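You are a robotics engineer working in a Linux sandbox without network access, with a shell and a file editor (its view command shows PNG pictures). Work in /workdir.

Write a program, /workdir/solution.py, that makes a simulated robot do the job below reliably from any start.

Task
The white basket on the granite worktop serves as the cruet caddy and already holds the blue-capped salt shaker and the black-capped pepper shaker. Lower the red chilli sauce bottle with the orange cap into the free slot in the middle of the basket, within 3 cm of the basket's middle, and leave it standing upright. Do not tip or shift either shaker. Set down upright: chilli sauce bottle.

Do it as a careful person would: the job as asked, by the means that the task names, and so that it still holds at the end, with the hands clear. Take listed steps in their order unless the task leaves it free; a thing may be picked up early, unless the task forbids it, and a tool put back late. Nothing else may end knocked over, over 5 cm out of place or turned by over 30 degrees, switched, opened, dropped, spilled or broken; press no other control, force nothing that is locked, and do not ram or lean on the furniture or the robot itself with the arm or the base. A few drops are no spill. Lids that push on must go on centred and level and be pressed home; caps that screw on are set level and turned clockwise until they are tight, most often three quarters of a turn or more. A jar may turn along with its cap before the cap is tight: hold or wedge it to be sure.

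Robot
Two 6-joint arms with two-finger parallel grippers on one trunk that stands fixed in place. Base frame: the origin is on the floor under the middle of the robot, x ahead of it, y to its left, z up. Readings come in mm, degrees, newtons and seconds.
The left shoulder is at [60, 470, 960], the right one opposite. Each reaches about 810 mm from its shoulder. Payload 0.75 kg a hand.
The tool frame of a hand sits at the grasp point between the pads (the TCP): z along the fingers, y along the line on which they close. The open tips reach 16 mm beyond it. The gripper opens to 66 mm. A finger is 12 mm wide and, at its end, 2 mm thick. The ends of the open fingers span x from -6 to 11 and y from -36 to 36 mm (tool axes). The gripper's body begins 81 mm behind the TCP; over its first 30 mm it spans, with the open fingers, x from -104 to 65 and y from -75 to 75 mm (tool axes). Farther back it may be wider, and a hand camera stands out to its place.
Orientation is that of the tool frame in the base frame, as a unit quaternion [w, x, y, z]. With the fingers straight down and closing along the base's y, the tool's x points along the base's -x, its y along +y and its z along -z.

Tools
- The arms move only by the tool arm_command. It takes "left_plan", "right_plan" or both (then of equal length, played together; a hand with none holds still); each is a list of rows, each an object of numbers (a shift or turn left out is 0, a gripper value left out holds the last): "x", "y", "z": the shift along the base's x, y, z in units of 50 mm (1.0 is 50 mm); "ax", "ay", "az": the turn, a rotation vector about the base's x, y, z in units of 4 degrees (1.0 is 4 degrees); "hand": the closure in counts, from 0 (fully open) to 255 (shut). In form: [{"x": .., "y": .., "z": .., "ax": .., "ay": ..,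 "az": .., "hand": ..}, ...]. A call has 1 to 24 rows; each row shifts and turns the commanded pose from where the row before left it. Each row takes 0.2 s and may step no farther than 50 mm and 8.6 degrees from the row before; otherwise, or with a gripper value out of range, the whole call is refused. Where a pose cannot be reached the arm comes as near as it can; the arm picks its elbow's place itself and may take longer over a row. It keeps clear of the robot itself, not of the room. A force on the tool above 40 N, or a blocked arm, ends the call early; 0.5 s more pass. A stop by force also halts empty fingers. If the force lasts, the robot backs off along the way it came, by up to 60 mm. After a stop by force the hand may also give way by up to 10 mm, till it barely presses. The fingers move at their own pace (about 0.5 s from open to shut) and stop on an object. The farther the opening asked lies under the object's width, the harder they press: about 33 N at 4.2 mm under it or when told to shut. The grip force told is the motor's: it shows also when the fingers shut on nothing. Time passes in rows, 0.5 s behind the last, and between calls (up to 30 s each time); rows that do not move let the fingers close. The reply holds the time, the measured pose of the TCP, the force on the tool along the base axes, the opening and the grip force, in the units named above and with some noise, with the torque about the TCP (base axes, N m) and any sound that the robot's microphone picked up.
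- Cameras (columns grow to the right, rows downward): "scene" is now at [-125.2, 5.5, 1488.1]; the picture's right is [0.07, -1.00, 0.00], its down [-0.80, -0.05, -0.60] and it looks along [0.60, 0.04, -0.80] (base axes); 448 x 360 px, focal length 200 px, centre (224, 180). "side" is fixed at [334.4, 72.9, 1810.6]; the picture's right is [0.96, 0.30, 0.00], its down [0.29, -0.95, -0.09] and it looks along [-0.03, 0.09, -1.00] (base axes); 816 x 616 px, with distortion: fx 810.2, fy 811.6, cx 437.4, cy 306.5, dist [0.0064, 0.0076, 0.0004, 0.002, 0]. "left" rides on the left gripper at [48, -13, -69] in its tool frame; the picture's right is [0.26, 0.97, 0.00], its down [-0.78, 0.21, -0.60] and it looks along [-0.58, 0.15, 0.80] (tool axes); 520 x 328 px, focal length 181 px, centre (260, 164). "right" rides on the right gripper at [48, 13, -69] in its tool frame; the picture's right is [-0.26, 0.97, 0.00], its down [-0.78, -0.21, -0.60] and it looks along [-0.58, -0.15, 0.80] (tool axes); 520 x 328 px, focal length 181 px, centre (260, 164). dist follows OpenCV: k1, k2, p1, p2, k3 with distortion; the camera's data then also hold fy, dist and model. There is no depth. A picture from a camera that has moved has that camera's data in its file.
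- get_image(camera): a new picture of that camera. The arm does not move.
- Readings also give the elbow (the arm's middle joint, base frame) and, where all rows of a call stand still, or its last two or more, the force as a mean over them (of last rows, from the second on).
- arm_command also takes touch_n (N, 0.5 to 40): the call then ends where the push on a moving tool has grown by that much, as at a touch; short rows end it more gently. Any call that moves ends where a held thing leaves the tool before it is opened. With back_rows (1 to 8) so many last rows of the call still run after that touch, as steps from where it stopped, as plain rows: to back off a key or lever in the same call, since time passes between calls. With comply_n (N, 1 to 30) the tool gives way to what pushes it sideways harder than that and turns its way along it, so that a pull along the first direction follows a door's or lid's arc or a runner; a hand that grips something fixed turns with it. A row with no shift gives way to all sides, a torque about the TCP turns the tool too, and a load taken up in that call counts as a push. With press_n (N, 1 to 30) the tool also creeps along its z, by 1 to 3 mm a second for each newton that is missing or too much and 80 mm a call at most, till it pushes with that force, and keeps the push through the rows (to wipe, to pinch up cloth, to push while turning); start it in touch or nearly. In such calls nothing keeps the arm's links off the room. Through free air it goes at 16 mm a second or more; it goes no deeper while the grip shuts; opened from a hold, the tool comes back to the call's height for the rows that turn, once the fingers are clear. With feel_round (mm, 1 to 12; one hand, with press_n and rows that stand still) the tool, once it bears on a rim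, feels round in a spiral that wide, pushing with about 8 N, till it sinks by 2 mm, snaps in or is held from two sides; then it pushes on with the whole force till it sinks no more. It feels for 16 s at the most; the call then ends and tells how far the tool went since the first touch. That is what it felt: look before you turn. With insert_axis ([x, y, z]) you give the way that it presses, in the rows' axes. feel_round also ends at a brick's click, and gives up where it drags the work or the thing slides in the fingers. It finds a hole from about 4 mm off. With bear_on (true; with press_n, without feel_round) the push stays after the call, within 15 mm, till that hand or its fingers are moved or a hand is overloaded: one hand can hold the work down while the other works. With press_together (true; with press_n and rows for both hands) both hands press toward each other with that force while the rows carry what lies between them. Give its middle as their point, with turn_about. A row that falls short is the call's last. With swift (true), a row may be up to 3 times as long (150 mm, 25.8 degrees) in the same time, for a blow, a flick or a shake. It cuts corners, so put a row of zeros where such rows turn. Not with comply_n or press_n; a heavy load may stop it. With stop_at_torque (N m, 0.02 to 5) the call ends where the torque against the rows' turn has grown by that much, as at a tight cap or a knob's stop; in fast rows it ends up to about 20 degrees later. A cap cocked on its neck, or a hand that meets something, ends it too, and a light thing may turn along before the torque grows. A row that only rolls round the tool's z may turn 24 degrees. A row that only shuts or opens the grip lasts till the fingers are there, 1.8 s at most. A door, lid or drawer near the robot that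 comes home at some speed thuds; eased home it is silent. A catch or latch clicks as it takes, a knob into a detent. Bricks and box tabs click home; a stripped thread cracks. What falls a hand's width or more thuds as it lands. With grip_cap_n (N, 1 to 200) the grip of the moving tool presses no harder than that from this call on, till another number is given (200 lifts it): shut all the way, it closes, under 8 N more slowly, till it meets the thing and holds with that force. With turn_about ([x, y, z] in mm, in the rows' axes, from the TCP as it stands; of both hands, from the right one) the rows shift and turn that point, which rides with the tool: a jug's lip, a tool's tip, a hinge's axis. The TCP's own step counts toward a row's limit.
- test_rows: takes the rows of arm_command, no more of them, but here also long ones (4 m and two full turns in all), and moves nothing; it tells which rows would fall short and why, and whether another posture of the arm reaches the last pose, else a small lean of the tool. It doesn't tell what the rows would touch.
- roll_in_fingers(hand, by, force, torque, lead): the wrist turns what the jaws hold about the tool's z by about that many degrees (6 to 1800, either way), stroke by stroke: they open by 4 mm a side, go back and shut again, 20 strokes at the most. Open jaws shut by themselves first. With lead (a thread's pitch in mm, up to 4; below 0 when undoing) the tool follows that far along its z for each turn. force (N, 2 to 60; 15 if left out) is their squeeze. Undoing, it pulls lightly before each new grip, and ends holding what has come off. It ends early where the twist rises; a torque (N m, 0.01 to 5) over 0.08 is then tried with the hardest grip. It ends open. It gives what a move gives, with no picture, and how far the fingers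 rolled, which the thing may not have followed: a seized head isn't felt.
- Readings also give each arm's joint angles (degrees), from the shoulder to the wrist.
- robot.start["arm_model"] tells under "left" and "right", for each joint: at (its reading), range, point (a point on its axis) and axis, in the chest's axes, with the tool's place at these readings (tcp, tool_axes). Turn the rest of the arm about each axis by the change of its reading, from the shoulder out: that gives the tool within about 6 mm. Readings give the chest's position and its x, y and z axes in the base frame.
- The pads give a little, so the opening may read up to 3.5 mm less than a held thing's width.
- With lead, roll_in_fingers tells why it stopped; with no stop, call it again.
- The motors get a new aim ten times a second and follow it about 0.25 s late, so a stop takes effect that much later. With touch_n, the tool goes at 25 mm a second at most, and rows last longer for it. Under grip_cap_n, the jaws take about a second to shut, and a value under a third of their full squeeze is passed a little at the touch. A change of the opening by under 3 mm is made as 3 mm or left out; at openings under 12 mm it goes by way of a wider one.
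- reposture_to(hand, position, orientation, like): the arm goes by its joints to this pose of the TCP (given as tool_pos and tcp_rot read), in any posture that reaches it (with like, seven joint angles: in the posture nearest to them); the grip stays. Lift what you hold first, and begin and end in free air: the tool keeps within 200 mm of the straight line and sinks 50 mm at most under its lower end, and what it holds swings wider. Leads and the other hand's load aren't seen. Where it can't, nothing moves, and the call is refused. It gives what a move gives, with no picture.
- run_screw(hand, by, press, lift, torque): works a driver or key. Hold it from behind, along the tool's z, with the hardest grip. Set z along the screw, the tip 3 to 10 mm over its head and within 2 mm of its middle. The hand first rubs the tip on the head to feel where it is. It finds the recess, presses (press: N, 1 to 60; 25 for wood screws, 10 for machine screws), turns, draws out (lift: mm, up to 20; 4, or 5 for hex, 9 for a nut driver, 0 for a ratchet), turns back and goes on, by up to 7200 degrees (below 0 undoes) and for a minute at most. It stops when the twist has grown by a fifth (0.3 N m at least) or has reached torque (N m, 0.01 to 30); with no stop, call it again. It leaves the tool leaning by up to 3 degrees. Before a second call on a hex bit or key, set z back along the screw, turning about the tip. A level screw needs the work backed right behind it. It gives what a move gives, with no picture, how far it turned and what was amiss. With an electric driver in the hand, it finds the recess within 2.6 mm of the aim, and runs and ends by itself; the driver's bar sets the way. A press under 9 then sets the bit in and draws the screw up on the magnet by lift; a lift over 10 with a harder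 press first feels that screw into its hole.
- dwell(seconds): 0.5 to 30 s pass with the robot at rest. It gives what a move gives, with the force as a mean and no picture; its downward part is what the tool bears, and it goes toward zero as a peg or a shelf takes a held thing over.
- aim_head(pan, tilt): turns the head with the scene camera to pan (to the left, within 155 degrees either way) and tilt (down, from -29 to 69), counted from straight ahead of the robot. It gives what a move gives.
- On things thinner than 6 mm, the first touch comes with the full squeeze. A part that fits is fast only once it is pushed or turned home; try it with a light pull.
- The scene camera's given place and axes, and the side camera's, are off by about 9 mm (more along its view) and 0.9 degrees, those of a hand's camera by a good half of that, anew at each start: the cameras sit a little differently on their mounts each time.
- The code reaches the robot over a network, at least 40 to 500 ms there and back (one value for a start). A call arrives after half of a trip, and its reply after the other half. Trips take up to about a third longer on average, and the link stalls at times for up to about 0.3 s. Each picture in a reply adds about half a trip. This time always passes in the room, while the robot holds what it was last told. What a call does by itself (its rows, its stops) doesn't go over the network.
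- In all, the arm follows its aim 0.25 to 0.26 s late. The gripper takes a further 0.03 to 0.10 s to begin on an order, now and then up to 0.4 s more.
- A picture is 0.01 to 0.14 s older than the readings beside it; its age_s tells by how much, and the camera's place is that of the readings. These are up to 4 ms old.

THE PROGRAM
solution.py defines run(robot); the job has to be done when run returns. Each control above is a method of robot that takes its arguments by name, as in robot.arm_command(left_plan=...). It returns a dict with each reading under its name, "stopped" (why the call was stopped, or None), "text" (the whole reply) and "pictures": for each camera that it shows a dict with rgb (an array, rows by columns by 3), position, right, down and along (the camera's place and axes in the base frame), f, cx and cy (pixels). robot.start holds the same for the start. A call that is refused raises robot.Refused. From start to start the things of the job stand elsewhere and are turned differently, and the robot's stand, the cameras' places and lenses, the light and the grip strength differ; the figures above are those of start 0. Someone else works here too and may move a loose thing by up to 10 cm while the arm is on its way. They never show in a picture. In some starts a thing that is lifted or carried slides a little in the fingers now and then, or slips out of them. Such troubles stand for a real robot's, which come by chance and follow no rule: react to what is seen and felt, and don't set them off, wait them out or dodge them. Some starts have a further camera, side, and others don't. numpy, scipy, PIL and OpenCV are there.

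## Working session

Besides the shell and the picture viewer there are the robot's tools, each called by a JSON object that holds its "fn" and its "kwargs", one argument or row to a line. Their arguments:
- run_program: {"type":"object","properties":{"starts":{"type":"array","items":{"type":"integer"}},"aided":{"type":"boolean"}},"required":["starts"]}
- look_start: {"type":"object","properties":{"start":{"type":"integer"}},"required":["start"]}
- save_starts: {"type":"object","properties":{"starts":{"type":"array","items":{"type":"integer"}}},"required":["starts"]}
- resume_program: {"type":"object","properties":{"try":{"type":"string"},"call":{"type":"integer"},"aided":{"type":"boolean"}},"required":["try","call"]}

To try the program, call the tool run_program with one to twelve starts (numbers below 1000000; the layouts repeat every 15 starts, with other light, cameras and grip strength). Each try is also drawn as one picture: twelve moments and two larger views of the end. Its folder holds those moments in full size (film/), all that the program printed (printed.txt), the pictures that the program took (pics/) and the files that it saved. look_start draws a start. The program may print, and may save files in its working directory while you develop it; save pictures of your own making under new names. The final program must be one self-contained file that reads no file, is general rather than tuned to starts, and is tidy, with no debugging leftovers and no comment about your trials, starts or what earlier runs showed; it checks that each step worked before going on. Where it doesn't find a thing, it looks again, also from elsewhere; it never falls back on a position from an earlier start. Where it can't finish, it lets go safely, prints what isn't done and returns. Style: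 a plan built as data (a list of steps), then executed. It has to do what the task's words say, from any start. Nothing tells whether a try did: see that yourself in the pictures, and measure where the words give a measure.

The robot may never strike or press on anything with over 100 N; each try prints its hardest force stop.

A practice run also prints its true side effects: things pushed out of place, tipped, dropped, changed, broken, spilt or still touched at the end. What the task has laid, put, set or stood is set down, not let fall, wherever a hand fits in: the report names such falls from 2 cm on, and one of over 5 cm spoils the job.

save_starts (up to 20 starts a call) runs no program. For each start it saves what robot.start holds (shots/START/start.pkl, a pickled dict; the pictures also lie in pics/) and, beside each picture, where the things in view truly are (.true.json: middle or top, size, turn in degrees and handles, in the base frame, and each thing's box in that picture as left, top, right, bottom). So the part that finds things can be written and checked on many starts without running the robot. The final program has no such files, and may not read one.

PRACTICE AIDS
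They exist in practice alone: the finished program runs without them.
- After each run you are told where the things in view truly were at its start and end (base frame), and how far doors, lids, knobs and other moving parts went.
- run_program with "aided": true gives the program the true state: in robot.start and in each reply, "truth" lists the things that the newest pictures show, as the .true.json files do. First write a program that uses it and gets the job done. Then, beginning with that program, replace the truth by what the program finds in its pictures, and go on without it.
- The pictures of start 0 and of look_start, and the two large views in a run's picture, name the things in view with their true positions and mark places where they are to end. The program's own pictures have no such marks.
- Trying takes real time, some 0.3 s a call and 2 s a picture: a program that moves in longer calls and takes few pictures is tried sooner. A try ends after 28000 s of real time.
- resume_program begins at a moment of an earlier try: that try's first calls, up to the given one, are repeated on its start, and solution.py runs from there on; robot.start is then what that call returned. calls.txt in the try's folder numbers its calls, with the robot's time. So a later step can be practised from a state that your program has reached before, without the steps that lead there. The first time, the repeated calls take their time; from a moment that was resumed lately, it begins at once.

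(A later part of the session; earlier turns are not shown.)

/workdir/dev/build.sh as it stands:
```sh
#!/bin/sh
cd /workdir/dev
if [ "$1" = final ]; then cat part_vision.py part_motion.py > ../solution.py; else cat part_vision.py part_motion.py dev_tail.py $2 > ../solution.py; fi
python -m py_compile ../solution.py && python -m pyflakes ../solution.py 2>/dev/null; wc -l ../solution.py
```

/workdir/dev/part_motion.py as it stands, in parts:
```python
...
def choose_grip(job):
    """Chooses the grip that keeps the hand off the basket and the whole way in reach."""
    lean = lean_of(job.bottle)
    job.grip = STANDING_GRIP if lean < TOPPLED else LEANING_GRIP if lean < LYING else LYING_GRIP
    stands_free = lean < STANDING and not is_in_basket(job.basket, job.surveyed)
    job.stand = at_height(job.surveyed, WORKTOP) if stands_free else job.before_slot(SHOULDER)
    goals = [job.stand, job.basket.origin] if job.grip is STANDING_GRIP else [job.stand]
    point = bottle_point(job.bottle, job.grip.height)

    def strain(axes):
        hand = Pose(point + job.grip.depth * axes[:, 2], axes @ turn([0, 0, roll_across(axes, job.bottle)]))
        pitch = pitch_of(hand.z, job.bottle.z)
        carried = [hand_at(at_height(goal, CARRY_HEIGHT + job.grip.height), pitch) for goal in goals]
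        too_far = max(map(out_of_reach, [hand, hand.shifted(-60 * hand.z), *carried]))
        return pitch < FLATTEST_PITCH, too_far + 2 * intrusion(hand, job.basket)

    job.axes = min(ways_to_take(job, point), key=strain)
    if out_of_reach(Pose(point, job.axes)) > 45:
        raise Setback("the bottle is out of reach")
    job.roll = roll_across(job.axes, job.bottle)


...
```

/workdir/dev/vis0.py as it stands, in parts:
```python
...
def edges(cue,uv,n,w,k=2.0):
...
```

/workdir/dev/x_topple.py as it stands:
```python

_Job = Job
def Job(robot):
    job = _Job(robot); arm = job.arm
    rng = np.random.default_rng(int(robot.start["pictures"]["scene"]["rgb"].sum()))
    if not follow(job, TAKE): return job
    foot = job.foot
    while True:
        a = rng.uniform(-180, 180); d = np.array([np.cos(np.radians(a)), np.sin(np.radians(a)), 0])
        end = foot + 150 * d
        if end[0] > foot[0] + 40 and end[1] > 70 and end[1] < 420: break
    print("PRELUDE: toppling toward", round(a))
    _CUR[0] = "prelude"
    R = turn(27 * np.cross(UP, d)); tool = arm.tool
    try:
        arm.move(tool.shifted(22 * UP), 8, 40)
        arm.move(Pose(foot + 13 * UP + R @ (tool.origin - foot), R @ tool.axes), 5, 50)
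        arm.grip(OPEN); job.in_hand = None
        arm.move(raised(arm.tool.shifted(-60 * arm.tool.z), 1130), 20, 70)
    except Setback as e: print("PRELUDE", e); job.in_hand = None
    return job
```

View /workdir/runs/023_start1005/film.png

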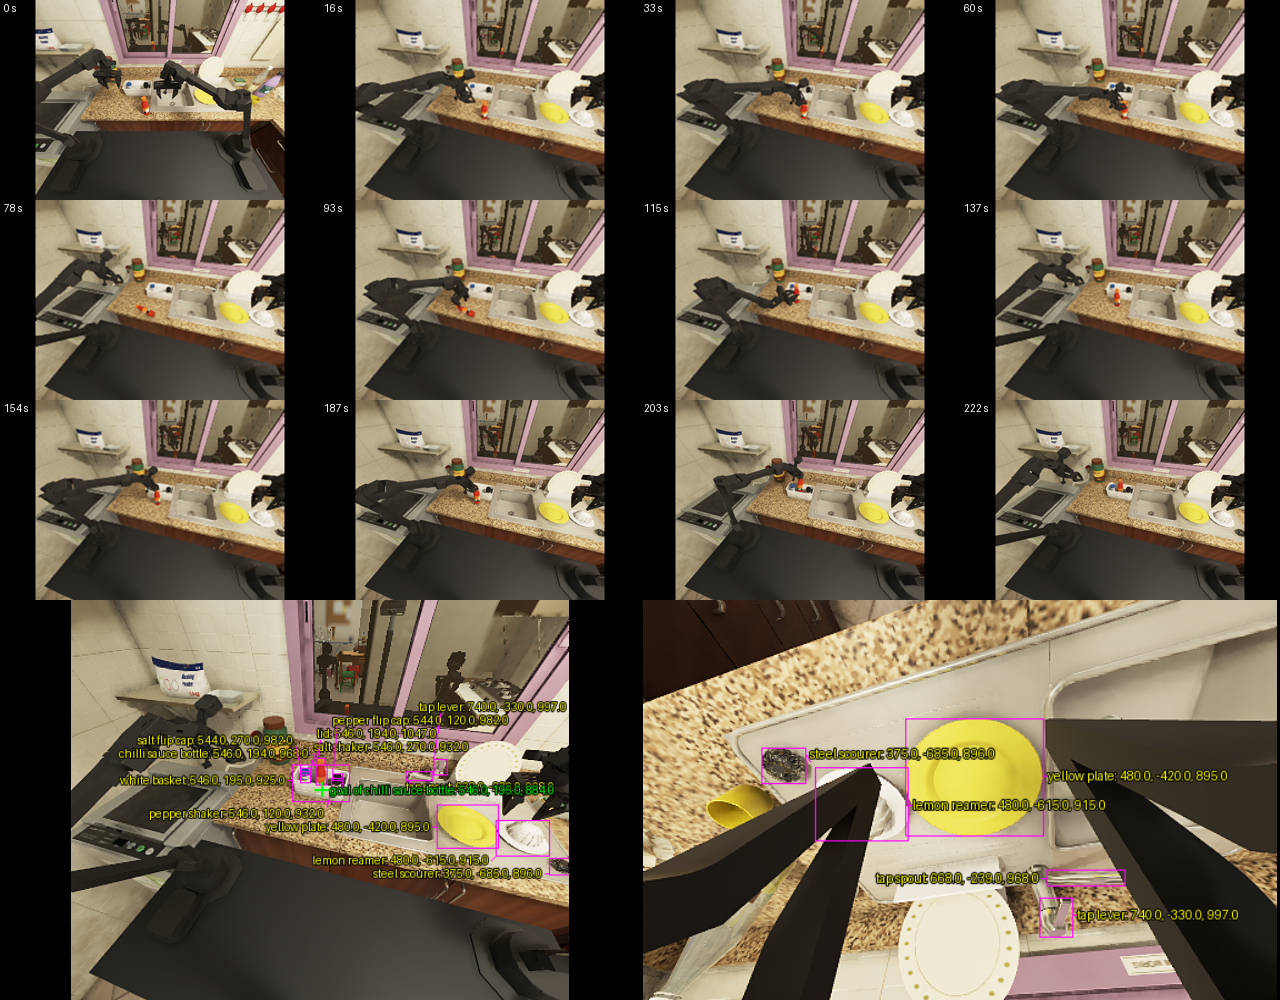

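```bash
cd /workdir/dev; cat show2.py | head -40; python3 show2.py ../runs/023_start1005 2>&1 | cut -c1-220 | head -70
```

```text
import pickle, sys, numpy as np
sys.path.insert(0,'/workdir/dev')
from part_vision import *
np.set_printoptions(precision=0,suppress=True,linewidth=200)
verbose='-v' in sys.argv
def I(v): return None if v is None else np.round(v).astype(int).tolist()
for d in [a for a in sys.argv[1:] if a[0]!='-']:
    L=pickle.load(open(f'/workdir/runs/{d}/log.pkl','rb')); print('=====',d); sc=[]
    for t,r in L:
        if t in('close','level','resting'): sc.append(f"{t[0]}{r['like']+r['out']:.2f}")
        elif t=='state':
            if r['calls']==0 and r['ok'] and r['step']!='choose the grip': continue
            ih=r['in_hand'] and Pose(*r['in_hand']); b=r['bottle'] and Pose(*r['bottle'])
            if r['step']=='choose the grip': print('   grip',r['grip'][0],'pitch',r['pitch'],'roll',round(r['roll']),'basket',I(r['basket'][0][:2])); continue
            print(f"{r['step'][:14]:14s} {'ok ' if r['ok'] else 'BAD'} t{r['t']:4.0f} op{r['opening']:3.0f}", 'foot',b and I(bottle_point(b,0)),'lean',b and round(lean_of(b)),'q567',I(r['joints'][4:]),*(['inh',I(bottle_point(ih,r['grip'][0]))] if ih else []),*sc); sc=[]
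        elif 'call' in r and r['call'][0] in('arm_command','reposture_to') and (verbose or r['stopped']):
            k=r['call'][1]; rows=k.get('left_plan') or k.get('right_plan') or []
            dsum=np.array([sum(x.get(a,0) for x in rows) for a in 'xyz'])*50
            print('      rows',len(rows),dsum,'->',I(r['left_tool_pos']),'F',I(r['left_wrist_force']),(r['stopped'] or '')[:60])
===== ../runs/023_start1005
find the bottl ok  t  82 op 66 foot [285, 183, 904] lean 90 q567 [2, 67, -2] r0.91 r1.31 r1.27 r1.73
   grip 95.0 pitch [0.0, -0.0, -1.0] roll -112 basket [543, 198]
look at the bo ok  t  89 op 66 foot [289, 180, 911] lean 91 q567 [0, 100, 112] c1.65
come close to  ok  t  93 op 66 foot [288, 179, 910] lean 91 q567 [0, 73, 112] c1.62
put the finger ok  t  96 op 66 foot [288, 179, 910] lean 91 q567 [0, 61, 112]
grip it        ok  t  98 op 46 foot [289, 179, 907] lean 91 q567 [0, 61, 112] inh [0, 0, 9] c1.56
stand the bott ok  t 124 op 46 foot [414, 191, 880] lean 1 q567 [0, -67, 0] inh [4, 0, 10] c1.55 c1.59 c1.39 c1.35 c1.38 c1.37 c1.40 c1.38
let go         ok  t 127 op 66 foot [414, 191, 880] lean 1 q567 [0, -67, 0]
withdraw the h ok  t 130 op 66 foot [414, 191, 880] lean 1 q567 [0, -60, 0]
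clear the view ok  t 136 op 66 foot [414, 191, 880] lean 1 q567 [0, 64, 0]
find the bottl ok  t 137 op 66 foot [410, 190, 880] lean 0 q567 [0, 64, 0] r1.77 r1.61 r1.55 r1.39
   grip 161.0 pitch [0.6, -0.48, -0.64] roll 0 basket [543, 198]
look at the bo ok  t 141 op 66 foot [415, 187, 880] lean 0 q567 [0, 54, 0] c1.77
come close to  ok  t 145 op 66 foot [415, 187, 880] lean 0 q567 [0, 32, 0] c1.67
put the finger ok  t 149 op 66 foot [414, 188, 880] lean 0 q567 [0, 23, 0] c1.70
grip it        ok  t 151 op 29 foot [415, 188, 880] lean 1 q567 [0, 23, 0] inh [2, -1, -1] c1.59
lift it off    ok  t 154 op 28 foot [426, 187, 888] lean 4 q567 [-1, 31, 1] inh [18, 0, 7] c1.50
keep a firm ho BAD t 154 op 28 foot [426, 187, 888] lean 4 q567 [-1, 31, 1] inh [18, 0, 7]
stand the bott ok  t 159 op 28 foot [417, 187, 880] lean 1 q567 [0, 35, 3] inh [18, 0, 7] c1.52 c1.55 c1.54
let go         ok  t 161 op 66 foot [417, 187, 880] lean 1 q567 [0, 35, 3]
withdraw the h ok  t 164 op 66 foot [417, 187, 880] lean 1 q567 [0, 48, 3]
clear the view ok  t 167 op 66 foot [417, 187, 880] lean 1 q567 [1, 66, -1]
find the bottl ok  t 168 op 66 foot [409, 190, 880] lean 0 q567 [1, 66, -1] r1.77 r1.60 r1.52 r1.34
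   grip 161.0 pitch [0.6, -0.48, -0.64] roll 0 basket [543, 198]
look at the bo ok  t 172 op 66 foot [414, 186, 880] lean 0 q567 [0, 54, 0] c1.76
come close to  ok  t 176 op 66 foot [413, 188, 880] lean 0 q567 [0, 32, 0] c1.66
put the finger ok  t 180 op 66 foot [412, 188, 880] lean 0 q567 [-1, 23, 1] c1.64
grip it        ok  t 182 op 29 foot [406, 190, 880] lean 3 q567 [0, 23, 1] inh [0, 1, 1] c1.69
lift it off    ok  t 186 op 29 foot [410, 188, 916] lean 2 q567 [0, 25, -2] inh [0, 0, 0] c1.52
carry it up to ok  t 186 op 29 foot [415, 186, 916] lean 4 q567 [0, 25, -2] inh [1, 0, -1] l1.46 c1.57
lift it over t ok  t 192 op 29 foot [417, 186, 1017] lean 1 q567 [0, 50, 1] inh [1, 0, 0] c1.62
carry it over  ok  t 196 op 29 foot [544, 196, 1006] lean 1 q567 [0, 54, 1] inh [1, 0, -1] c1.67
line it up wit ok  t 198 op 29 foot [544, 197, 1006] lean 1 q567 [0, 54, 1] inh [1, 0, -1] l1.49
lower it betwe ok  t 203 op 29 foot [544, 196, 922] lean 2 q567 [0, 39, 1] inh [0, 0, 0] c1.62 l1.31
set it down    ok  t 210 op 29 foot [548, 194, 884] lean 1 q567 [1, 27, -1] inh [1, 0, -1] c1.63 c1.63 c1.70
let go         ok  t 213 op 66 foot [548, 194, 884] lean 1 q567 [1, 27, -1]
withdraw the h ok  t 216 op 66 foot [548, 194, 884] lean 1 q567 [1, 36, -1]
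check that it  ok  t 216 op 66 foot [548, 194, 884] lean 1 q567 [1, 36, -1] c1.65
take the hand  ok  t 221 op 66 foot [548, 194, 884] lean 1 q567 [0, 68, 0]
check that it  ok  t 222 op 66 foot [548, 194, 884] lean 1 q567 [1, 68, 0] r1.54 r1.55
```

```bash
cd /workdir/dev; python3 - <<'E'
p='/workdir/dev/part_motion.py'
s=open(p).read()
a='''    """Chooses the grip that keeps the hand off the basket and the whole way in reach."""
'''
b='''    """Chooses the grip that keeps the hand off the basket and the whole way in reach.

    A toppled bottle is to be stood up before the basket, away from the worktop's edges.
    """
'''
assert s.count(a)==1
open(p,'w').write(s.replace(a,b))
E
./build.sh dev x_topple.py
```

```text
1197 ../solution.py
```

{"fn": "run_program", "kwargs": {
  "starts": [181,182,183,185,188,191,192,193]
}}

```text
start 181: the program ran to its end; ended at 193 s after 111 calls; force stops 0; side effects: none; picture: runs/024_start181/film.png
truly, at the start (base frame, mm): chilli sauce bottle middle [392.0, 198.0, 964.0], turned 59.0 degrees; white basket top [563.0, 145.0, 884.0], turned -90.0 degrees; salt shaker middle [563.0, 220.0, 932.0], turned -90.0 degrees; pepper shaker middle [563.0, 70.0, 932.0], turned -90.0 degrees; lid middle [392.0, 198.0, 1043.0], turned 59.0 degrees; salt flip cap middle [561.0, 220.0, 982.0], turned to -0.0 degrees (shut 0.0, open 125.0); pepper flip cap middle [561.0, 70.0, 982.0], turned to -0.0 degrees (shut 0.0, open 125.0); white basket middle [563.0, 145.0, 925.0], turned -90.0 degrees; lid middle [795.0, 445.0, 1102.0], turned -95.0 degrees
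truly, at the end (base frame, mm): chilli sauce bottle middle [560.0, 148.0, 968.0], turned -139.0 degrees; white basket top [563.0, 145.0, 884.0], turned -90.0 degrees; salt shaker middle [563.0, 220.0, 932.0], turned -90.0 degrees; pepper shaker middle [563.0, 70.0, 932.0], turned -90.0 degrees; yellow plate middle [530.0, -470.0, 895.0], turned -90.0 degrees; salt flip cap middle [561.0, 220.0, 982.0], turned to -0.0 degrees (shut 0.0, open 125.0); lemon reamer middle [530.0, -665.0, 915.0], turned -90.0 degrees; lid middle [560.0, 148.0, 1047.0], turned -139.0 degrees; steel scourer middle [425.0, -735.0, 896.0], turned -90.0 degrees; tap spout middle [718.0, -289.0, 968.0], turned to 0.0 degrees (shut -25.0, open 20.0)
truly, parts that move: salt flip cap turns from 0 (shut) to 125 (open) degrees: -0 at the start, -0 to -0 on the way, -0 at the end; pepper flip cap turns from 0 (shut) to 125 (open) degrees: -0 at the start, -0 to -0 on the way, -0 at the end; tap spout turns from -25 (shut) to 20 (open) degrees: 0 at the start, 0 to 0 on the way, 0 at the end; washer power button slides from 0 (shut) to 4 (open) mm: -0 at the start, -0 to -0 on the way, -0 at the end; washer start button slides from 0 (shut) to 4 (open) mm: -0 at the start, -0 to -0 on the way, -0 at the end; washer programme button slides from 0 (shut) to 4 (open) mm: -0 at the start, -0 to -0 on the way, -0 at the end; washer lid turns from 0 (shut) to 98 (open) degrees: -0 at the start, -0 to -0 on the way, -0 at the end
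PRELUDE: toppling toward 33
The bottle stands upright between the shakers, 8 mm from the basket's middle.

start 182: the program ran to its end; ended at 137 s after 94 calls; force stops 0; side effects: none; picture: runs/024_start182/film.png
truly, at the start (base frame, mm): chilli sauce bottle middle [292.0, 188.0, 964.0], turned -12.0 degrees; white basket top [462.0, 195.0, 884.0], turned -90.0 degrees; salt shaker middle [462.0, 270.0, 932.0], turned -90.0 degrees; pepper shaker middle [462.0, 120.0, 932.0], turned -90.0 degrees; yellow plate middle [480.0, -420.0, 895.0], turned -90.0 degrees; lemon reamer middle [480.0, -615.0, 915.0], turned -90.0 degrees; salt flip cap middle [460.0, 270.0, 982.0], turned to -0.0 degrees (shut 0.0, open 125.0); steel scourer middle [375.0, -685.0, 896.0], turned -90.0 degrees; lid middle [292.0, 188.0, 1043.0], turned -12.0 degrees; white basket middle [462.0, 195.0, 925.0], turned -90.0 degrees; yellow cup middle [420.0, -795.0, 905.0], turned -90.0 degrees; plate stand middle [720.0, -520.0, 948.0], turned -90.0 degrees; pepper flip cap middle [460.0, 120.0, 982.0], turned to -0.0 degrees (shut 0.0, open 125.0); patterned plate middle [754.0, -520.0, 1003.0], turned -90.0 degrees; tap spout middle [668.0, -239.0, 968.0], turned to 0.0 degrees (shut -25.0, open 20.0); tap lever middle [740.0, -330.0, 997.0], turned to -0.0 degrees (shut 0.0, open 28.0)
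truly, at the end (base frame, mm): chilli sauce bottle middle [468.0, 195.0, 968.0], turned 159.0 degrees; white basket top [468.0, 195.0, 884.0], turned -88.0 degrees; salt shaker middle [465.0, 270.0, 932.0], turned -89.0 degrees; pepper shaker middle [466.0, 121.0, 932.0], turned -90.0 degrees; yellow plate middle [480.0, -420.0, 895.0], turned -90.0 degrees; lemon reamer middle [480.0, -615.0, 915.0], turned -90.0 degrees; steel scourer middle [375.0, -685.0, 896.0], turned -90.0 degrees; salt flip cap middle [462.0, 270.0, 982.0], turned to -0.0 degrees (shut 0.0, open 125.0); lid middle [468.0, 195.0, 1047.0], turned 159.0 degrees; yellow cup middle [420.0, -795.0, 905.0], turned -90.0 degrees; plate stand middle [720.0, -520.0, 948.0], turned -90.0 degrees; patterned plate middle [754.0, -520.0, 1003.0], turned -90.0 degrees; tap spout middle [668.0, -239.0, 968.0], turned to 0.0 degrees (shut -25.0, open 20.0); tap lever middle [740.0, -330.0, 997.0], turned to -0.0 degrees (shut 0.0, open 28.0); white basket middle [468.0, 195.0, 925.0], turned -88.0 degrees; pepper flip cap middle [464.0, 121.0, 982.0], turned to -0.0 degrees (shut 0.0, open 125.0)
truly, parts that move: salt flip cap turns from 0 (shut) to 125 (open) degrees: -0 at the start, -0 to -0 on the way, -0 at the end; pepper flip cap turns from 0 (shut) to 125 (open) degrees: -0 at the start, -0 to -0 on the way, -0 at the end; tap spout turns from -25 (shut) to 20 (open) degrees: 0 at the start, 0 to 0 on the way, 0 at the end; tap lever turns from 0 (shut) to 28 (open) degrees: -0 at the start, -0 to -0 on the way, -0 at the end
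PRELUDE: toppling toward -24
The bottle stands upright between the shakers, 2 mm from the basket's middle.

start 183: the program ran to its end; ended at 135 s after 92 calls; force stops 0; side effects: none; picture: runs/024_start183/film.png
truly, at the start (base frame, mm): chilli sauce bottle middle [324.0, 211.0, 964.0], turned 78.0 degrees; white basket top [526.0, 145.0, 884.0], turned -90.0 degrees; salt shaker middle [526.0, 220.0, 932.0], turned -90.0 degrees; pepper shaker middle [526.0, 70.0, 932.0], turned -90.0 degrees; lid middle [324.0, 211.0, 1043.0], turned 78.0 degrees; yellow plate middle [480.0, -470.0, 895.0], turned -90.0 degrees; lemon reamer middle [480.0, -665.0, 915.0], turned -90.0 degrees; steel scourer middle [375.0, -735.0, 896.0], turned -90.0 degrees; salt flip cap middle [524.0, 220.0, 982.0], turned to -0.0 degrees (shut 0.0, open 125.0); tap spout middle [668.0, -289.0, 968.0], turned to 0.0 degrees (shut -25.0, open 20.0); tap lever middle [740.0, -380.0, 997.0], turned to -0.0 degrees (shut 0.0, open 28.0); plate stand middle [720.0, -570.0, 948.0], turned -90.0 degrees; pepper flip cap middle [524.0, 70.0, 982.0], turned to -0.0 degrees (shut 0.0, open 125.0); patterned plate middle [754.0, -570.0, 1003.0], turned -90.0 degrees; white basket middle [526.0, 145.0, 925.0], turned -90.0 degrees; yellow cup middle [420.0, -845.0, 905.0], turned -90.0 degrees
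truly, at the end (base frame, mm): chilli sauce bottle middle [528.0, 145.0, 968.0], turned -27.0 degrees; white basket top [526.0, 145.0, 884.0], turned -90.0 degrees; salt shaker middle [526.0, 220.0, 932.0], turned -90.0 degrees; pepper shaker middle [526.0, 70.0, 932.0], turned -90.0 degrees; yellow plate middle [480.0, -470.0, 895.0], turned -90.0 degrees; lemon reamer middle [480.0, -665.0, 915.0], turned -90.0 degrees; steel scourer middle [375.0, -735.0, 896.0], turned -90.0 degrees; tap spout middle [668.0, -289.0, 968.0], turned to 0.0 degrees (shut -25.0, open 20.0); salt flip cap middle [524.0, 220.0, 982.0], turned to -0.0 degrees (shut 0.0, open 125.0); tap lever middle [740.0, -380.0, 997.0], turned to -0.0 degrees (shut 0.0, open 28.0); plate stand middle [720.0, -570.0, 948.0], turned -90.0 degrees; lid middle [528.0, 145.0, 1047.0], turned -27.0 degrees; patterned plate middle [754.0, -570.0, 1003.0], turned -90.0 degrees; yellow cup middle [420.0, -845.0, 905.0], turned -90.0 degrees; white basket middle [526.0, 145.0, 925.0], turned -90.0 degrees; pepper flip cap middle [524.0, 70.0, 982.0], turned to -0.0 degrees (shut 0.0, open 125.0)
truly, parts that move: salt flip cap turns from 0 (shut) to 125 (open) degrees: -0 at the start, -0 to -0 on the way, -0 at the end; tap spout turns from -25 (shut) to 20 (open) degrees: 0 at the start, 0 to 0 on the way, 0 at the end; tap lever turns from 0 (shut) to 28 (open) degrees: -0 at the start, -0 to -0 on the way, -0 at the end; pepper flip cap turns from 0 (shut) to 125 (open) degrees: -0 at the start, -0 to -0 on the way, -0 at the end
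PRELUDE: toppling toward -53
The bottle stands upright between the shakers, 3 mm from the basket's middle.

start 185: the program ran to its end; ended at 159 s after 144 calls; force stops 0; side effects: chilli sauce bottle tipped; picture: runs/024_start185/film.png
truly, at the start (base frame, mm): chilli sauce bottle middle [333.0, 118.0, 964.0], turned 83.0 degrees; white basket top [478.0, 195.0, 884.0], turned -90.0 degrees; salt shaker middle [478.0, 270.0, 932.0], turned -90.0 degrees; pepper shaker middle [478.0, 120.0, 932.0], turned -90.0 degrees; yellow plate middle [480.0, -420.0, 895.0], turned -90.0 degrees; lid middle [333.0, 118.0, 1043.0], turned 83.0 degrees; lemon reamer middle [480.0, -615.0, 915.0], turned -90.0 degrees; salt flip cap middle [476.0, 270.0, 982.0], turned to -0.0 degrees (shut 0.0, open 125.0); steel scourer middle [375.0, -685.0, 896.0], turned -90.0 degrees; pepper flip cap middle [476.0, 120.0, 982.0], turned to -0.0 degrees (shut 0.0, open 125.0); white basket middle [478.0, 195.0, 925.0], turned -90.0 degrees; yellow cup middle [420.0, -795.0, 905.0], turned -90.0 degrees; plate stand middle [720.0, -520.0, 948.0], turned -90.0 degrees; patterned plate middle [754.0, -520.0, 1003.0], turned -90.0 degrees; tap spout middle [668.0, -239.0, 968.0], turned to 0.0 degrees (shut -25.0, open 20.0); tap lever middle [740.0, -330.0, 997.0], turned to -0.0 degrees (shut 0.0, open 28.0)
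truly, at the end (base frame, mm): chilli sauce bottle middle [262.0, 438.0, 24.0], turned 180.0 degrees; white basket top [480.0, 195.0, 884.0], turned -90.0 degrees; salt shaker middle [480.0, 270.0, 932.0], turned -90.0 degrees; pepper shaker middle [479.0, 120.0, 932.0], turned -90.0 degrees; yellow plate middle [480.0, -420.0, 895.0], turned -90.0 degrees; lemon reamer middle [480.0, -615.0, 915.0], turned -90.0 degrees; steel scourer middle [375.0, -685.0, 896.0], turned -90.0 degrees; salt flip cap middle [478.0, 270.0, 982.0], turned to -0.0 degrees (shut 0.0, open 125.0); yellow cup middle [420.0, -795.0, 905.0], turned -90.0 degrees; plate stand middle [720.0, -520.0, 948.0], turned -90.0 degrees; patterned plate middle [754.0, -520.0, 1003.0], turned -90.0 degrees; tap spout middle [668.0, -239.0, 968.0], turned to 0.0 degrees (shut -25.0, open 20.0); white basket middle [480.0, 195.0, 925.0], turned -90.0 degrees; tap lever middle [740.0, -330.0, 997.0], turned to -0.0 degrees (shut 0.0, open 28.0); pepper flip cap middle [476.0, 120.0, 982.0], turned to -0.0 degrees (shut 0.0, open 125.0); vinegar bottle middle [565.0, -865.0, 1004.0], turned -110.0 degrees
truly, parts that move: salt flip cap turns from 0 (shut) to 125 (open) degrees: -0 at the start, -0 to -0 on the way, -0 at the end; pepper flip cap turns from 0 (shut) to 125 (open) degrees: -0 at the start, -0 to -0 on the way, -0 at the end; tap spout turns from -25 (shut) to 20 (open) degrees: 0 at the start, 0 to 0 on the way, 0 at the end; tap lever turns from 0 (shut) to 28 (open) degrees: -0 at the start, -0 to -0 on the way, -0 at the end
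PRELUDE: toppling toward 34
Couldn't find the bottle and the basket: the bottle and the basket with its shakers aren't both to be seen.
Couldn't find the bottle and the basket: the bottle and the basket with its shakers aren't both to be seen.
Couldn't find the bottle and the basket: the bottle and the basket with its shakers aren't both to be seen.
Couldn't find the bottle and the basket: the bottle and the basket with its shakers aren't both to be seen.
Couldn't find the bottle and the basket: the bottle and the basket with its shakers aren't both to be seen.
Couldn't find the bottle and the basket: the bottle and the basket with its shakers aren't both to be seen.
Couldn't find the bottle and the basket: the bottle and the basket with its shakers aren't both to be seen.
Couldn't find the bottle and the basket: the bottle and the basket with its shakers aren't both to be seen.
Couldn't find the bottle and the basket: the bottle and the basket with its shakers aren't both to be seen.
Couldn't find the bottle and the basket: the bottle and the basket with its shakers aren't both to be seen.
Not done: the bottle isn't known to stand upright in the middle of the basket.

start 188: the program ran to its end; ended at 166 s after 130 calls; force stops 0; side effects: chilli sauce bottle tipped; picture: runs/024_start188/film.png
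truly, at the start (base frame, mm): chilli sauce bottle middle [408.0, 134.0, 964.0], turned -165.0 degrees; white basket top [542.0, 195.0, 884.0], turned -90.0 degrees; salt shaker middle [542.0, 270.0, 932.0], turned -90.0 degrees; pepper shaker middle [542.0, 120.0, 932.0], turned -90.0 degrees; lid middle [408.0, 134.0, 1043.0], turned -165.0 degrees; salt flip cap middle [540.0, 270.0, 982.0], turned to -0.0 degrees (shut 0.0, open 125.0); pepper flip cap middle [540.0, 120.0, 982.0], turned to -0.0 degrees (shut 0.0, open 125.0); white basket middle [542.0, 195.0, 925.0], turned -90.0 degrees; tap spout middle [668.0, -239.0, 968.0], turned to 0.0 degrees (shut -25.0, open 20.0)
truly, at the end (base frame, mm): chilli sauce bottle middle [489.0, -159.0, 752.0], turned 89.0 degrees; white basket top [543.0, 195.0, 884.0], turned -90.0 degrees; salt shaker middle [542.0, 270.0, 932.0], turned -90.0 degrees; pepper shaker middle [543.0, 120.0, 932.0], turned -90.0 degrees; yellow plate middle [480.0, -420.0, 895.0], turned -90.0 degrees; salt flip cap middle [540.0, 270.0, 982.0], turned to -0.0 degrees (shut 0.0, open 125.0); lemon reamer middle [480.0, -615.0, 915.0], turned -90.0 degrees; steel scourer middle [375.0, -685.0, 896.0], turned -90.0 degrees; tap spout middle [668.0, -239.0, 968.0], turned to 0.0 degrees (shut -25.0, open 20.0); white basket middle [543.0, 195.0, 925.0], turned -90.0 degrees; pepper flip cap middle [540.0, 120.0, 982.0], turned to -0.0 degrees (shut 0.0, open 125.0); tap lever middle [740.0, -330.0, 997.0], turned to -0.0 degrees (shut 0.0, open 28.0); lid middle [410.0, -158.0, 752.0], turned 89.0 degrees
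truly, parts that move: salt flip cap turns from 0 (shut) to 125 (open) degrees: -0 at the start, -0 to -0 on the way, -0 at the end; pepper flip cap turns from 0 (shut) to 125 (open) degrees: -0 at the start, -0 to -0 on the way, -0 at the end; tap spout turns from -25 (shut) to 20 (open) degrees: 0 at the start, 0 to 0 on the way, 0 at the end; tap lever turns from 0 (shut) to 28 (open) degrees: -0 at the start, -0 to -0 on the way, -0 at the end
PRELUDE: toppling toward -18
Couldn't look at the bottle closely: the bottle isn't as the far view has shown it.
Couldn't look at the bottle closely: the bottle isn't as the far view has shown it.
Couldn't look at the bottle closely: the bottle isn't as the far view has shown it.
Couldn't choose the grip: the bottle is out of reach.
Couldn't look at the bottle closely: the bottle isn't as the far view has shown it.
Couldn't look at the bottle closely: the bottle isn't as the far view has shown it.
Couldn't look at the bottle closely: the bottle isn't as the far view has shown it.
Couldn't look at the bottle closely: the bottle isn't as the far view has shown it.
Couldn't choose the grip: the bottle is out of reach.
Couldn't look at the bottle closely: the bottle isn't as the far view has shown it.
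Not done: the bottle isn't known to stand upright in the middle of the basket.

start 191: the program ran to its end; ended at 171 s after 145 calls; force stops 0; side effects: chilli sauce bottle tipped; picture: runs/024_start191/film.png
truly, at the start (base frame, mm): chilli sauce bottle middle [495.0, 64.0, 964.0], turned 66.0 degrees; white basket top [639.0, 221.0, 884.0], turned -90.0 degrees; salt shaker middle [639.0, 296.0, 932.0], turned -90.0 degrees; pepper shaker middle [639.0, 146.0, 932.0], turned -90.0 degrees; lid middle [495.0, 64.0, 1043.0], turned 66.0 degrees; pepper flip cap middle [637.0, 146.0, 982.0], turned to -0.0 degrees (shut 0.0, open 125.0); salt flip cap middle [637.0, 296.0, 982.0], turned to -0.0 degrees (shut 0.0, open 125.0); white basket middle [639.0, 221.0, 925.0], turned -90.0 degrees
truly, at the end (base frame, mm): chilli sauce bottle middle [96.0, 295.0, 43.0], turned 166.0 degrees; white basket top [640.0, 221.0, 884.0], turned -90.0 degrees; salt shaker middle [639.0, 296.0, 932.0], turned -90.0 degrees; pepper shaker middle [639.0, 146.0, 932.0], turned -90.0 degrees; yellow plate middle [480.0, -470.0, 895.0], turned -90.0 degrees; lemon reamer middle [480.0, -665.0, 915.0], turned -90.0 degrees; tap spout middle [668.0, -289.0, 968.0], turned to 0.0 degrees (shut -25.0, open 20.0); salt flip cap middle [637.0, 296.0, 982.0], turned to -0.0 degrees (shut 0.0, open 125.0); steel scourer middle [375.0, -735.0, 896.0], turned -90.0 degrees; tap lever middle [740.0, -380.0, 997.0], turned to -0.0 degrees (shut 0.0, open 28.0); lid middle [745.0, 445.0, 1102.0], turned -95.0 degrees
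truly, parts that move: pepper flip cap turns from 0 (shut) to 125 (open) degrees: -0 at the start, -0 to -0 on the way, -0 at the end; salt flip cap turns from 0 (shut) to 125 (open) degrees: -0 at the start, -0 to -0 on the way, -0 at the end; tap spout turns from -25 (shut) to 20 (open) degrees: 0 at the start, 0 to 0 on the way, 0 at the end; tap lever turns from 0 (shut) to 28 (open) degrees: -0 at the start, -0 to -0 on the way, -0 at the end
PRELUDE: toppling toward 38
Couldn't find the bottle and the basket: the bottle and the basket with its shakers aren't both to be seen.
Couldn't find the bottle and the basket: the bottle and the basket with its shakers aren't both to be seen.
Couldn't find the bottle and the basket: the bottle and the basket with its shakers aren't both to be seen.
Couldn't find the bottle and the basket: the bottle and the basket with its shakers aren't both to be seen.
Couldn't find the bottle and the basket: the bottle and the basket with its shakers aren't both to be seen.
Couldn't find the bottle and the basket: the bottle and the basket with its shakers aren't both to be seen.
Couldn't find the bottle and the basket: the bottle and the basket with its shakers aren't both to be seen.
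Couldn't find the bottle and the basket: the bottle and the basket with its shakers aren't both to be seen.
Couldn't find the bottle and the basket: the bottle and the basket with its shakers aren't both to be seen.
Couldn't find the bottle and the basket: the bottle and the basket with its shakers aren't both to be seen.
Not done: the bottle isn't known to stand upright in the middle of the basket.

start 192: the program ran to its end; ended at 165 s after 127 calls; force stops 0; side effects: none; picture: runs/024_start192/film.png
truly, at the start (base frame, mm): chilli sauce bottle middle [292.0, 236.0, 964.0], turned -67.0 degrees; white basket top [539.0, 245.0, 884.0], turned -90.0 degrees; salt shaker middle [539.0, 320.0, 932.0], turned -90.0 degrees; pepper shaker middle [539.0, 170.0, 932.0], turned -90.0 degrees; lid middle [292.0, 236.0, 1043.0], turned -67.0 degrees; lemon reamer middle [480.0, -565.0, 915.0], turned -90.0 degrees; yellow plate middle [480.0, -370.0, 895.0], turned -90.0 degrees; steel scourer middle [375.0, -635.0, 896.0], turned -90.0 degrees; yellow cup middle [420.0, -745.0, 905.0], turned -90.0 degrees; salt flip cap middle [537.0, 320.0, 982.0], turned to -0.0 degrees (shut 0.0, open 125.0); plate stand middle [720.0, -470.0, 948.0], turned -90.0 degrees; patterned plate middle [754.0, -470.0, 1003.0], turned -90.0 degrees; pepper flip cap middle [537.0, 170.0, 982.0], turned to -0.0 degrees (shut 0.0, open 125.0); white basket middle [539.0, 245.0, 925.0], turned -90.0 degrees; vinegar bottle middle [565.0, -815.0, 1004.0], turned -110.0 degrees; tap lever middle [740.0, -280.0, 997.0], turned to -0.0 degrees (shut 0.0, open 28.0)
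truly, at the end (base frame, mm): chilli sauce bottle middle [545.0, 243.0, 968.0], turned -43.0 degrees; white basket top [541.0, 245.0, 884.0], turned -89.0 degrees; salt shaker middle [540.0, 320.0, 932.0], turned -89.0 degrees; pepper shaker middle [541.0, 170.0, 932.0], turned -90.0 degrees; lemon reamer middle [480.0, -565.0, 915.0], turned -90.0 degrees; yellow plate middle [480.0, -370.0, 895.0], turned -90.0 degrees; steel scourer middle [375.0, -635.0, 896.0], turned -90.0 degrees; yellow cup middle [420.0, -745.0, 905.0], turned -90.0 degrees; lid middle [545.0, 243.0, 1047.0], turned -43.0 degrees; salt flip cap middle [538.0, 320.0, 982.0], turned to -0.0 degrees (shut 0.0, open 125.0); plate stand middle [720.0, -470.0, 948.0], turned -90.0 degrees; patterned plate middle [754.0, -470.0, 1003.0], turned -90.0 degrees; pepper flip cap middle [539.0, 170.0, 982.0], turned to -0.0 degrees (shut 0.0, open 125.0); vinegar bottle middle [565.0, -815.0, 1004.0], turned -110.0 degrees; tap lever middle [740.0, -280.0, 997.0], turned to -0.0 degrees (shut 0.0, open 28.0); tap spout middle [668.0, -189.0, 968.0], turned to 0.0 degrees (shut -25.0, open 20.0)
truly, parts that move: salt flip cap turns from 0 (shut) to 125 (open) degrees: -0 at the start, -0 to -0 on the way, -0 at the end; pepper flip cap turns from 0 (shut) to 125 (open) degrees: -0 at the start, -0 to -0 on the way, -0 at the end; tap lever turns from 0 (shut) to 28 (open) degrees: -0 at the start, -0 to -0 on the way, -0 at the end; tap spout turns from -25 (shut) to 20 (open) degrees: 0 at the start, 0 to 0 on the way, 0 at the end
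PRELUDE: toppling toward -57
Couldn't stand the bottle on the worktop: stopped in row 11 (left hand): the held thing left the tool; the commanded pose is now the measured one.
Couldn't lift it off: stopped in row 4 (left hand): the held thing left the tool; the commanded pose is now the measured one.
The bottle stands upright between the shakers, 4 mm from the basket's middle.

start 193: the program ran to its end; ended at 186 s after 142 calls; force stops 0; side effects: chilli sauce bottle tipped; picture: runs/024_start193/film.png
truly, at the start (base frame, mm): chilli sauce bottle middle [385.0, 124.0, 964.0], turned 151.0 degrees; white basket top [496.0, 195.0, 884.0], turned -90.0 degrees; salt shaker middle [496.0, 270.0, 932.0], turned -90.0 degrees; pepper shaker middle [496.0, 120.0, 932.0], turned -90.0 degrees; lid middle [385.0, 124.0, 1043.0], turned 151.0 degrees; yellow plate middle [480.0, -420.0, 895.0], turned -90.0 degrees; salt flip cap middle [494.0, 270.0, 982.0], turned to -0.0 degrees (shut 0.0, open 125.0); lemon reamer middle [480.0, -615.0, 915.0], turned -90.0 degrees; pepper flip cap middle [494.0, 120.0, 982.0], turned to -0.0 degrees (shut 0.0, open 125.0); steel scourer middle [375.0, -685.0, 896.0], turned -90.0 degrees; white basket middle [496.0, 195.0, 925.0], turned -90.0 degrees; yellow cup middle [420.0, -795.0, 905.0], turned -90.0 degrees; plate stand middle [720.0, -520.0, 948.0], turned -90.0 degrees; patterned plate middle [754.0, -520.0, 1003.0], turned -90.0 degrees; tap spout middle [668.0, -239.0, 968.0], turned to 0.0 degrees (shut -25.0, open 20.0); tap lever middle [740.0, -330.0, 997.0], turned to -0.0 degrees (shut 0.0, open 28.0)
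truly, at the end (base frame, mm): white basket top [497.0, 195.0, 884.0], turned -90.0 degrees; salt shaker middle [497.0, 270.0, 932.0], turned -90.0 degrees; pepper shaker middle [497.0, 120.0, 932.0], turned -90.0 degrees; yellow plate middle [480.0, -420.0, 895.0], turned -90.0 degrees; lemon reamer middle [480.0, -615.0, 915.0], turned -90.0 degrees; steel scourer middle [375.0, -685.0, 896.0], turned -90.0 degrees; salt flip cap middle [494.0, 270.0, 982.0], turned to -0.0 degrees (shut 0.0, open 125.0); yellow cup middle [420.0, -795.0, 905.0], turned -90.0 degrees; plate stand middle [720.0, -520.0, 948.0], turned -90.0 degrees; patterned plate middle [754.0, -520.0, 1003.0], turned -90.0 degrees; tap spout middle [668.0, -239.0, 968.0], turned to 0.0 degrees (shut -25.0, open 20.0); tap lever middle [740.0, -330.0, 997.0], turned to -0.0 degrees (shut 0.0, open 28.0); white basket middle [497.0, 195.0, 925.0], turned -90.0 degrees; pepper flip cap middle [495.0, 120.0, 982.0], turned to -0.0 degrees (shut 0.0, open 125.0); vinegar bottle middle [565.0, -865.0, 1004.0], turned -110.0 degrees
truly, parts that move: salt flip cap turns from 0 (shut) to 125 (open) degrees: -0 at the start, -0 to -0 on the way, -0 at the end; pepper flip cap turns from 0 (shut) to 125 (open) degrees: -0 at the start, -0 to -0 on the way, -0 at the end; tap spout turns from -25 (shut) to 20 (open) degrees: 0 at the start, 0 to 0 on the way, 0 at the end; tap lever turns from 0 (shut) to 28 (open) degrees: -0 at the start, -0 to -0 on the way, -0 at the end
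PRELUDE: toppling toward 41
Couldn't find the bottle and the basket: the bottle and the basket with its shakers aren't both to be seen.
Couldn't find the bottle and the basket: the bottle and the basket with its shakers aren't both to be seen.
Couldn't find the bottle and the basket: the bottle and the basket with its shakers aren't both to be seen.
Couldn't find the bottle and the basket: the bottle and the basket with its shakers aren't both to be seen.
Couldn't find the bottle and the basket: the bottle and the basket with its shakers aren't both to be seen.
Couldn't find the bottle and the basket: the bottle and the basket with its shakers aren't both to be seen.
Couldn't find the bottle and the basket: the bottle and the basket with its shakers aren't both to be seen.
Couldn't find the bottle and the basket: the bottle and the basket with its shakers aren't both to be seen.
Couldn't find the bottle and the basket: the bottle and the basket with its shakers aren't both to be seen.
Couldn't find the bottle and the basket: the bottle and the basket with its shakers aren't both to be seen.
Not done: the bottle isn't known to stand upright in the middle of the basket.
```

```bash
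cd /workdir/dev; for s in 181 182 183 192; do python3 show2.py 024_start$s 2>&1 | cut -c1-170 | sed -n '1p;9,200p' | grep -v "^clear the view\|^withdraw\|^let go\|^take the hand\|^come close\|^look at\|^line it\|^check that\|^lower it\|^carry it over\|^lift it over"; done; for s in 185 188 191 193; do python3 show2.py 024_start$s 2>&1 | cut -c1-150 | sed -n '1p;9,13p'; done
```

```text
===== 024_start181
find the bottl ok  t  47 op 66 foot [297, 377, 904] lean 90 q567 [10, 69, -4] r1.09 r1.47 r1.21 r1.65
   grip 95.0 pitch [0.0, -0.0, -1.0] roll -42 basket [597, 137]
put the finger ok  t  64 op 66 foot [289, 373, 903] lean 86 q567 [8, 64, 41]
grip it        ok  t  66 op 46 foot [286, 370, 901] lean 86 q567 [8, 64, 41] inh [3, 0, 6] c1.38
stand the bott ok  t  96 op 46 foot [450, 131, 877] lean 1 q567 [0, -46, 7] inh [3, 0, 6] c1.41 c1.51 c1.24 c1.27 c1.25 c1.14 c1.19 c1.19
find the bottl ok  t 110 op 66 foot [452, 103, 880] lean 0 q567 [0, 68, 11] r1.83 r1.85 r1.70 r1.45
   grip 161.0 pitch [0.66, -0.62, -0.42] roll 0 basket [597, 137]
put the finger ok  t 129 op 66 foot [440, 123, 880] lean 0 q567 [1, 2, 6] c1.61 c1.68
grip it        ok  t 132 op 28 foot [439, 122, 880] lean 1 q567 [-1, 2, 9] inh [-1, 0, -1] c1.54
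lift it off    ok  t 137 op 28 foot [439, 120, 911] lean 0 q567 [3, 10, 3] inh [0, 0, -1] c1.55
carry it up to ok  t 140 op 28 foot [455, 142, 925] lean 2 q567 [2, 10, 4] inh [0, 0, -1] l1.46 c1.55
set it down    ok  t 178 op 28 foot [568, 158, 883] lean 0 q567 [2, 8, 4] inh [0, 0, -1] c1.62 c1.65 c1.67 c1.61
===== 024_start182
find the bottl ok  t  33 op 66 foot [232, 166, 904] lean 90 q567 [11, 68, -8] r0.88 r1.34 r1.54 r1.75
   grip 95.0 pitch [0.0, -0.0, -1.0] roll -17 basket [466, 198]
put the finger ok  t  46 op 66 foot [233, 166, 912] lean 90 q567 [5, 72, 15]
grip it        ok  t  47 op 47 foot [232, 167, 910] lean 89 q567 [5, 72, 15] inh [3, 0, 7] c1.25
stand the bott ok  t  72 op 46 foot [336, 199, 881] lean 0 q567 [0, -63, 4] inh [2, 0, 6] c1.27 c1.44 c1.25 c1.23 c1.22 c1.24 c1.18 c1.20
find the bottl ok  t  84 op 66 foot [315, 180, 880] lean 0 q567 [0, 67, 7] r1.82 r1.61 r1.61 r1.30
   grip 161.0 pitch [0.51, -0.58, -0.64] roll 0 basket [466, 198]
put the finger ok  t  93 op 66 foot [322, 187, 880] lean 0 q567 [-2, 26, 9] c1.59
grip it        ok  t  95 op 29 foot [321, 187, 880] lean 1 q567 [0, 26, 8] inh [2, 0, -1] c1.55
lift it off    ok  t  99 op 29 foot [319, 187, 916] lean 1 q567 [1, 33, 6] inh [2, 0, 0] c1.54
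carry it up to ok  t 101 op 29 foot [339, 199, 921] lean 1 q567 [0, 31, 7] inh [2, 0, 0] l1.59 c1.63
set it down    ok  t 126 op 29 foot [473, 205, 884] lean 0 q567 [0, 25, 8] inh [2, -1, -2] c1.62 c1.64 c1.67
===== 024_start183
find the bottl ok  t  32 op 66 foot [251, 117, 904] lean 90 q567 [-12, 66, 8] r0.85 r1.26 r1.32 r1.58
   grip 95.0 pitch [0.0, -0.0, -1.0] roll -16 basket [534, 143]
put the finger ok  t  46 op 66 foot [244, 107, 895] lean 90 q567 [-6, 73, 20]
grip it        ok  t  47 op 47 foot [244, 109, 894] lean 89 q567 [-6, 73, 19] inh [2, 0, 6] c1.19
stand the bott ok  t  75 op 47 foot [393, 131, 883] lean 1 q567 [0, -62, -4] inh [1, 0, 7] c1.18 c1.32 c1.22 c1.30 c1.20 c1.21 c1.15 c1.16
find the bottl ok  t  86 op 66 foot [429, 152, 880] lean 0 q567 [-1, 64, -6] r1.79 r1.76 r1.55 r1.29
   grip 161.0 pitch [0.58, -0.5, -0.64] roll 0 basket [534, 143]
put the finger ok  t  98 op 66 foot [413, 142, 880] lean 0 q567 [0, 19, -7] c1.62
grip it        ok  t 100 op 28 foot [412, 143, 880] lean 1 q567 [-2, 19, -6] inh [1, 0, -1] c1.58
lift it off    ok  t 104 op 28 foot [412, 141, 916] lean 1 q567 [0, 24, -8] inh [2, 0, -2] c1.61
set it down    ok  t 124 op 28 foot [519, 132, 885] lean 1 q567 [0, 21, -8] inh [2, 0, -2] c1.63 c1.69 c1.64
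===== 024_start192
find the bottl ok  t  29 op 66 foot [353, 330, 904] lean 90 q567 [-3, 66, 2] r0.81 r1.27 r1.40 r1.67
   grip 95.0 pitch [0.26, 0.01, -0.97] roll 16 basket [545, 268]
put the finger ok  t  40 op 66 foot [354, 310, 906] lean 90 q567 [-14, 54, -4]
grip it        ok  t  41 op 47 foot [355, 313, 904] lean 90 q567 [-14, 54, -3] inh [3, 0, 10] c1.14
      rows 18 [  0.   0. 202.] -> [418, 240, 1032] F [9, -5, 6] stopped in row 11 (left hand): the held thing left the tool;
stand the bott BAD t  46 op  0 foot [354, 312, 1023] lean 92 q567 [-11, 77, -9] inh [3, 0, 10] c1.20
find the bottl ok  t  54 op 66 foot [392, 386, 904] lean 90 q567 [-5, 67, 4] r0.78 r1.18 r1.61 r1.65
   grip 95.0 pitch [0.41, 0.03, -0.91] roll 39 basket [546, 268]
put the finger ok  t  66 op 66 foot [392, 363, 908] lean 90 q567 [-24, 44, -15]
grip it        ok  t  68 op 47 foot [393, 364, 905] lean 90 q567 [-25, 44, -15] inh [3, 0, 8] c1.30
stand the bott ok  t  90 op 46 foot [410, 239, 881] lean 1 q567 [0, -74, -1] inh [7, 0, 10] c1.32 c1.41 c1.30 c1.26 c1.38 c1.28 c1.34 c1.32
find the bottl ok  t 100 op 66 foot [423, 271, 880] lean 0 q567 [0, 65, -2] r1.84 r1.83 r1.56 r1.39
   grip 161.0 pitch [0.67, -0.37, -0.64] roll 0 basket [546, 268]
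put the finger ok  t 110 op 66 foot [418, 247, 880] lean 0 q567 [0, 22, -2] c1.68
grip it        ok  t 111 op 29 foot [419, 245, 880] lean 1 q567 [0, 22, -2] inh [2, 0, 0] c1.63
      rows 4 [ 1. -1. 35.] -> [422, 243, 1072] F [1, -2, 0] stopped in row 4 (left hand): the held thing left the tool; 
lift it off    BAD t 113 op  0 foot [419, 244, 906] lean 1 q567 [-1, 30, -2] inh [2, 0, 0]
find the bottl ok  t 120 op 66 foot [433, 280, 880] lean 0 q567 [-3, 66, 2] r1.85 r1.85 r1.61 r1.42
   grip 161.0 pitch [0.68, -0.35, -0.64] roll 0 basket [546, 268]
put the finger ok  t 129 op 66 foot [427, 254, 880] lean 0 q567 [-1, 22, -2] c1.70
grip it        ok  t 131 op 29 foot [427, 255, 880] lean 0 q567 [-1, 22, -2] inh [1, 0, -1] c1.69
lift it off    ok  t 134 op 29 foot [426, 254, 913] lean 1 q567 [1, 28, -3] inh [0, 0, 0] c1.62
carry it up to ok  t 136 op 29 foot [413, 238, 926] lean 1 q567 [0, 28, -2] inh [0, 0, 0] l1.44 c1.63
set it down    ok  t 155 op 29 foot [543, 239, 885] lean 1 q567 [0, 23, -3] inh [0, 0, -1] c1.61 c1.64 c1.65
===== 024_start185
clear the view ok  t  34 op 66 foot [331, 112, 880] lean 0 q567 [2, 66, -3]
find the bottl BAD t  44 op 66 foot [331, 112, 880] lean 0 q567 [0, 96, 0] r0.00 r0.00 r0.00 r0.00 r0.00 r0.00 r0.00 r0.00 r0.00 r0.00 r0.00 r0.00 r0.
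clear the view ok  t  46 op 66 foot [331, 112, 880] lean 0 q567 [1, 65, 0]
find the bottl BAD t  56 op 66 foot [331, 112, 880] lean 0 q567 [0, 95, 0] r0.00 r0.00 r0.00 r0.00 r0.00 r0.00 r0.00 r0.00 r0.00 r0.00 r0.00 r0.00 r0.
clear the view ok  t  59 op 66 foot [331, 112, 880] lean 0 q567 [0, 66, 0]
===== 024_start188
clear the view ok  t  39 op 66 foot [415, 141, 880] lean 0 q567 [7, 70, -6]
find the bottl ok  t  40 op 66 foot [380, -139, 895] lean 39 q567 [7, 70, -6] r0.58 r1.13 r1.03 r0.83
   grip 161.0 pitch [0.33, -0.51, -0.8] roll 68 basket [526, 172]
look at the bo BAD t  46 op 66 foot [380, -139, 895] lean 39 q567 [-6, 68, -63] c0.00
clear the view ok  t  50 op 66 foot [380, -139, 895] lean 39 q567 [0, 69, 5]
===== 024_start191
clear the view ok  t  40 op 66 foot [485, 52, 880] lean 0 q567 [-7, 67, 0]
find the bottl BAD t  50 op 66 foot [485, 52, 880] lean 0 q567 [-4, 95, -2] r0.57 r0.00 r0.00 r0.00 r0.54 r0.00 r0.00 r0.00 r0.59 r0.00 r0.00 r0.00 r0
clear the view ok  t  52 op 66 foot [485, 52, 880] lean 0 q567 [-13, 65, 12]
find the bottl BAD t  63 op 66 foot [485, 52, 880] lean 0 q567 [-4, 94, -1] r0.58 r0.00 r0.00 r0.00 r0.57 r0.00 r0.00 r0.00 r0.60 r0.00 r0.00 r0.00 r0
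clear the view ok  t  66 op 66 foot [485, 52, 880] lean 0 q567 [-14, 65, 11]
===== 024_start193
clear the view ok  t  36 op 66 foot [382, 123, 880] lean 0 q567 [10, 66, -10]
find the bottl BAD t  48 op 66 foot [382, 123, 880] lean 0 q567 [2, 94, 1] r0.00 r0.00 r0.00 r0.00 r0.00 r0.00 r0.00 r0.00 r0.00 r0.00 r0.00 r0.00 r0.
clear the view ok  t  51 op 66 foot [382, 123, 880] lean 0 q567 [9, 65, -8]
find the bottl BAD t  63 op 66 foot [382, 123, 880] lean 0 q567 [3, 95, 1] r0.00 r0.00 r0.00 r0.00 r0.00 r0.00 r0.00 r0.00 r0.00 r0.00 r0.00 r0.00 r0.
clear the view ok  t  66 op 66 foot [382, 123, 880] lean 0 q567 [7, 64, -6]
```

```bash
cd /workdir/runs; python3 -c "
from PIL import Image, ImageDraw
import glob
W=Image.new('RGB',(1600,900))
for j,s in enumerate([182,185,188,191,193]):
    fs=sorted(glob.glob(f'024_start{s}/film/*.png'))[1:6]
    for i,f in enumerate(fs):
        im=Image.open(f).convert('RGB').crop((70,90,470,315)).resize((320,180))
        ImageDraw.Draw(im).text((4,4),f'{s} '+f.split('/')[-1],fill=(255,255,0))
        W.paste(im,(i*320,j*180))
W.save('/tmp/m24.png')
"
```

```text
(no output)
```

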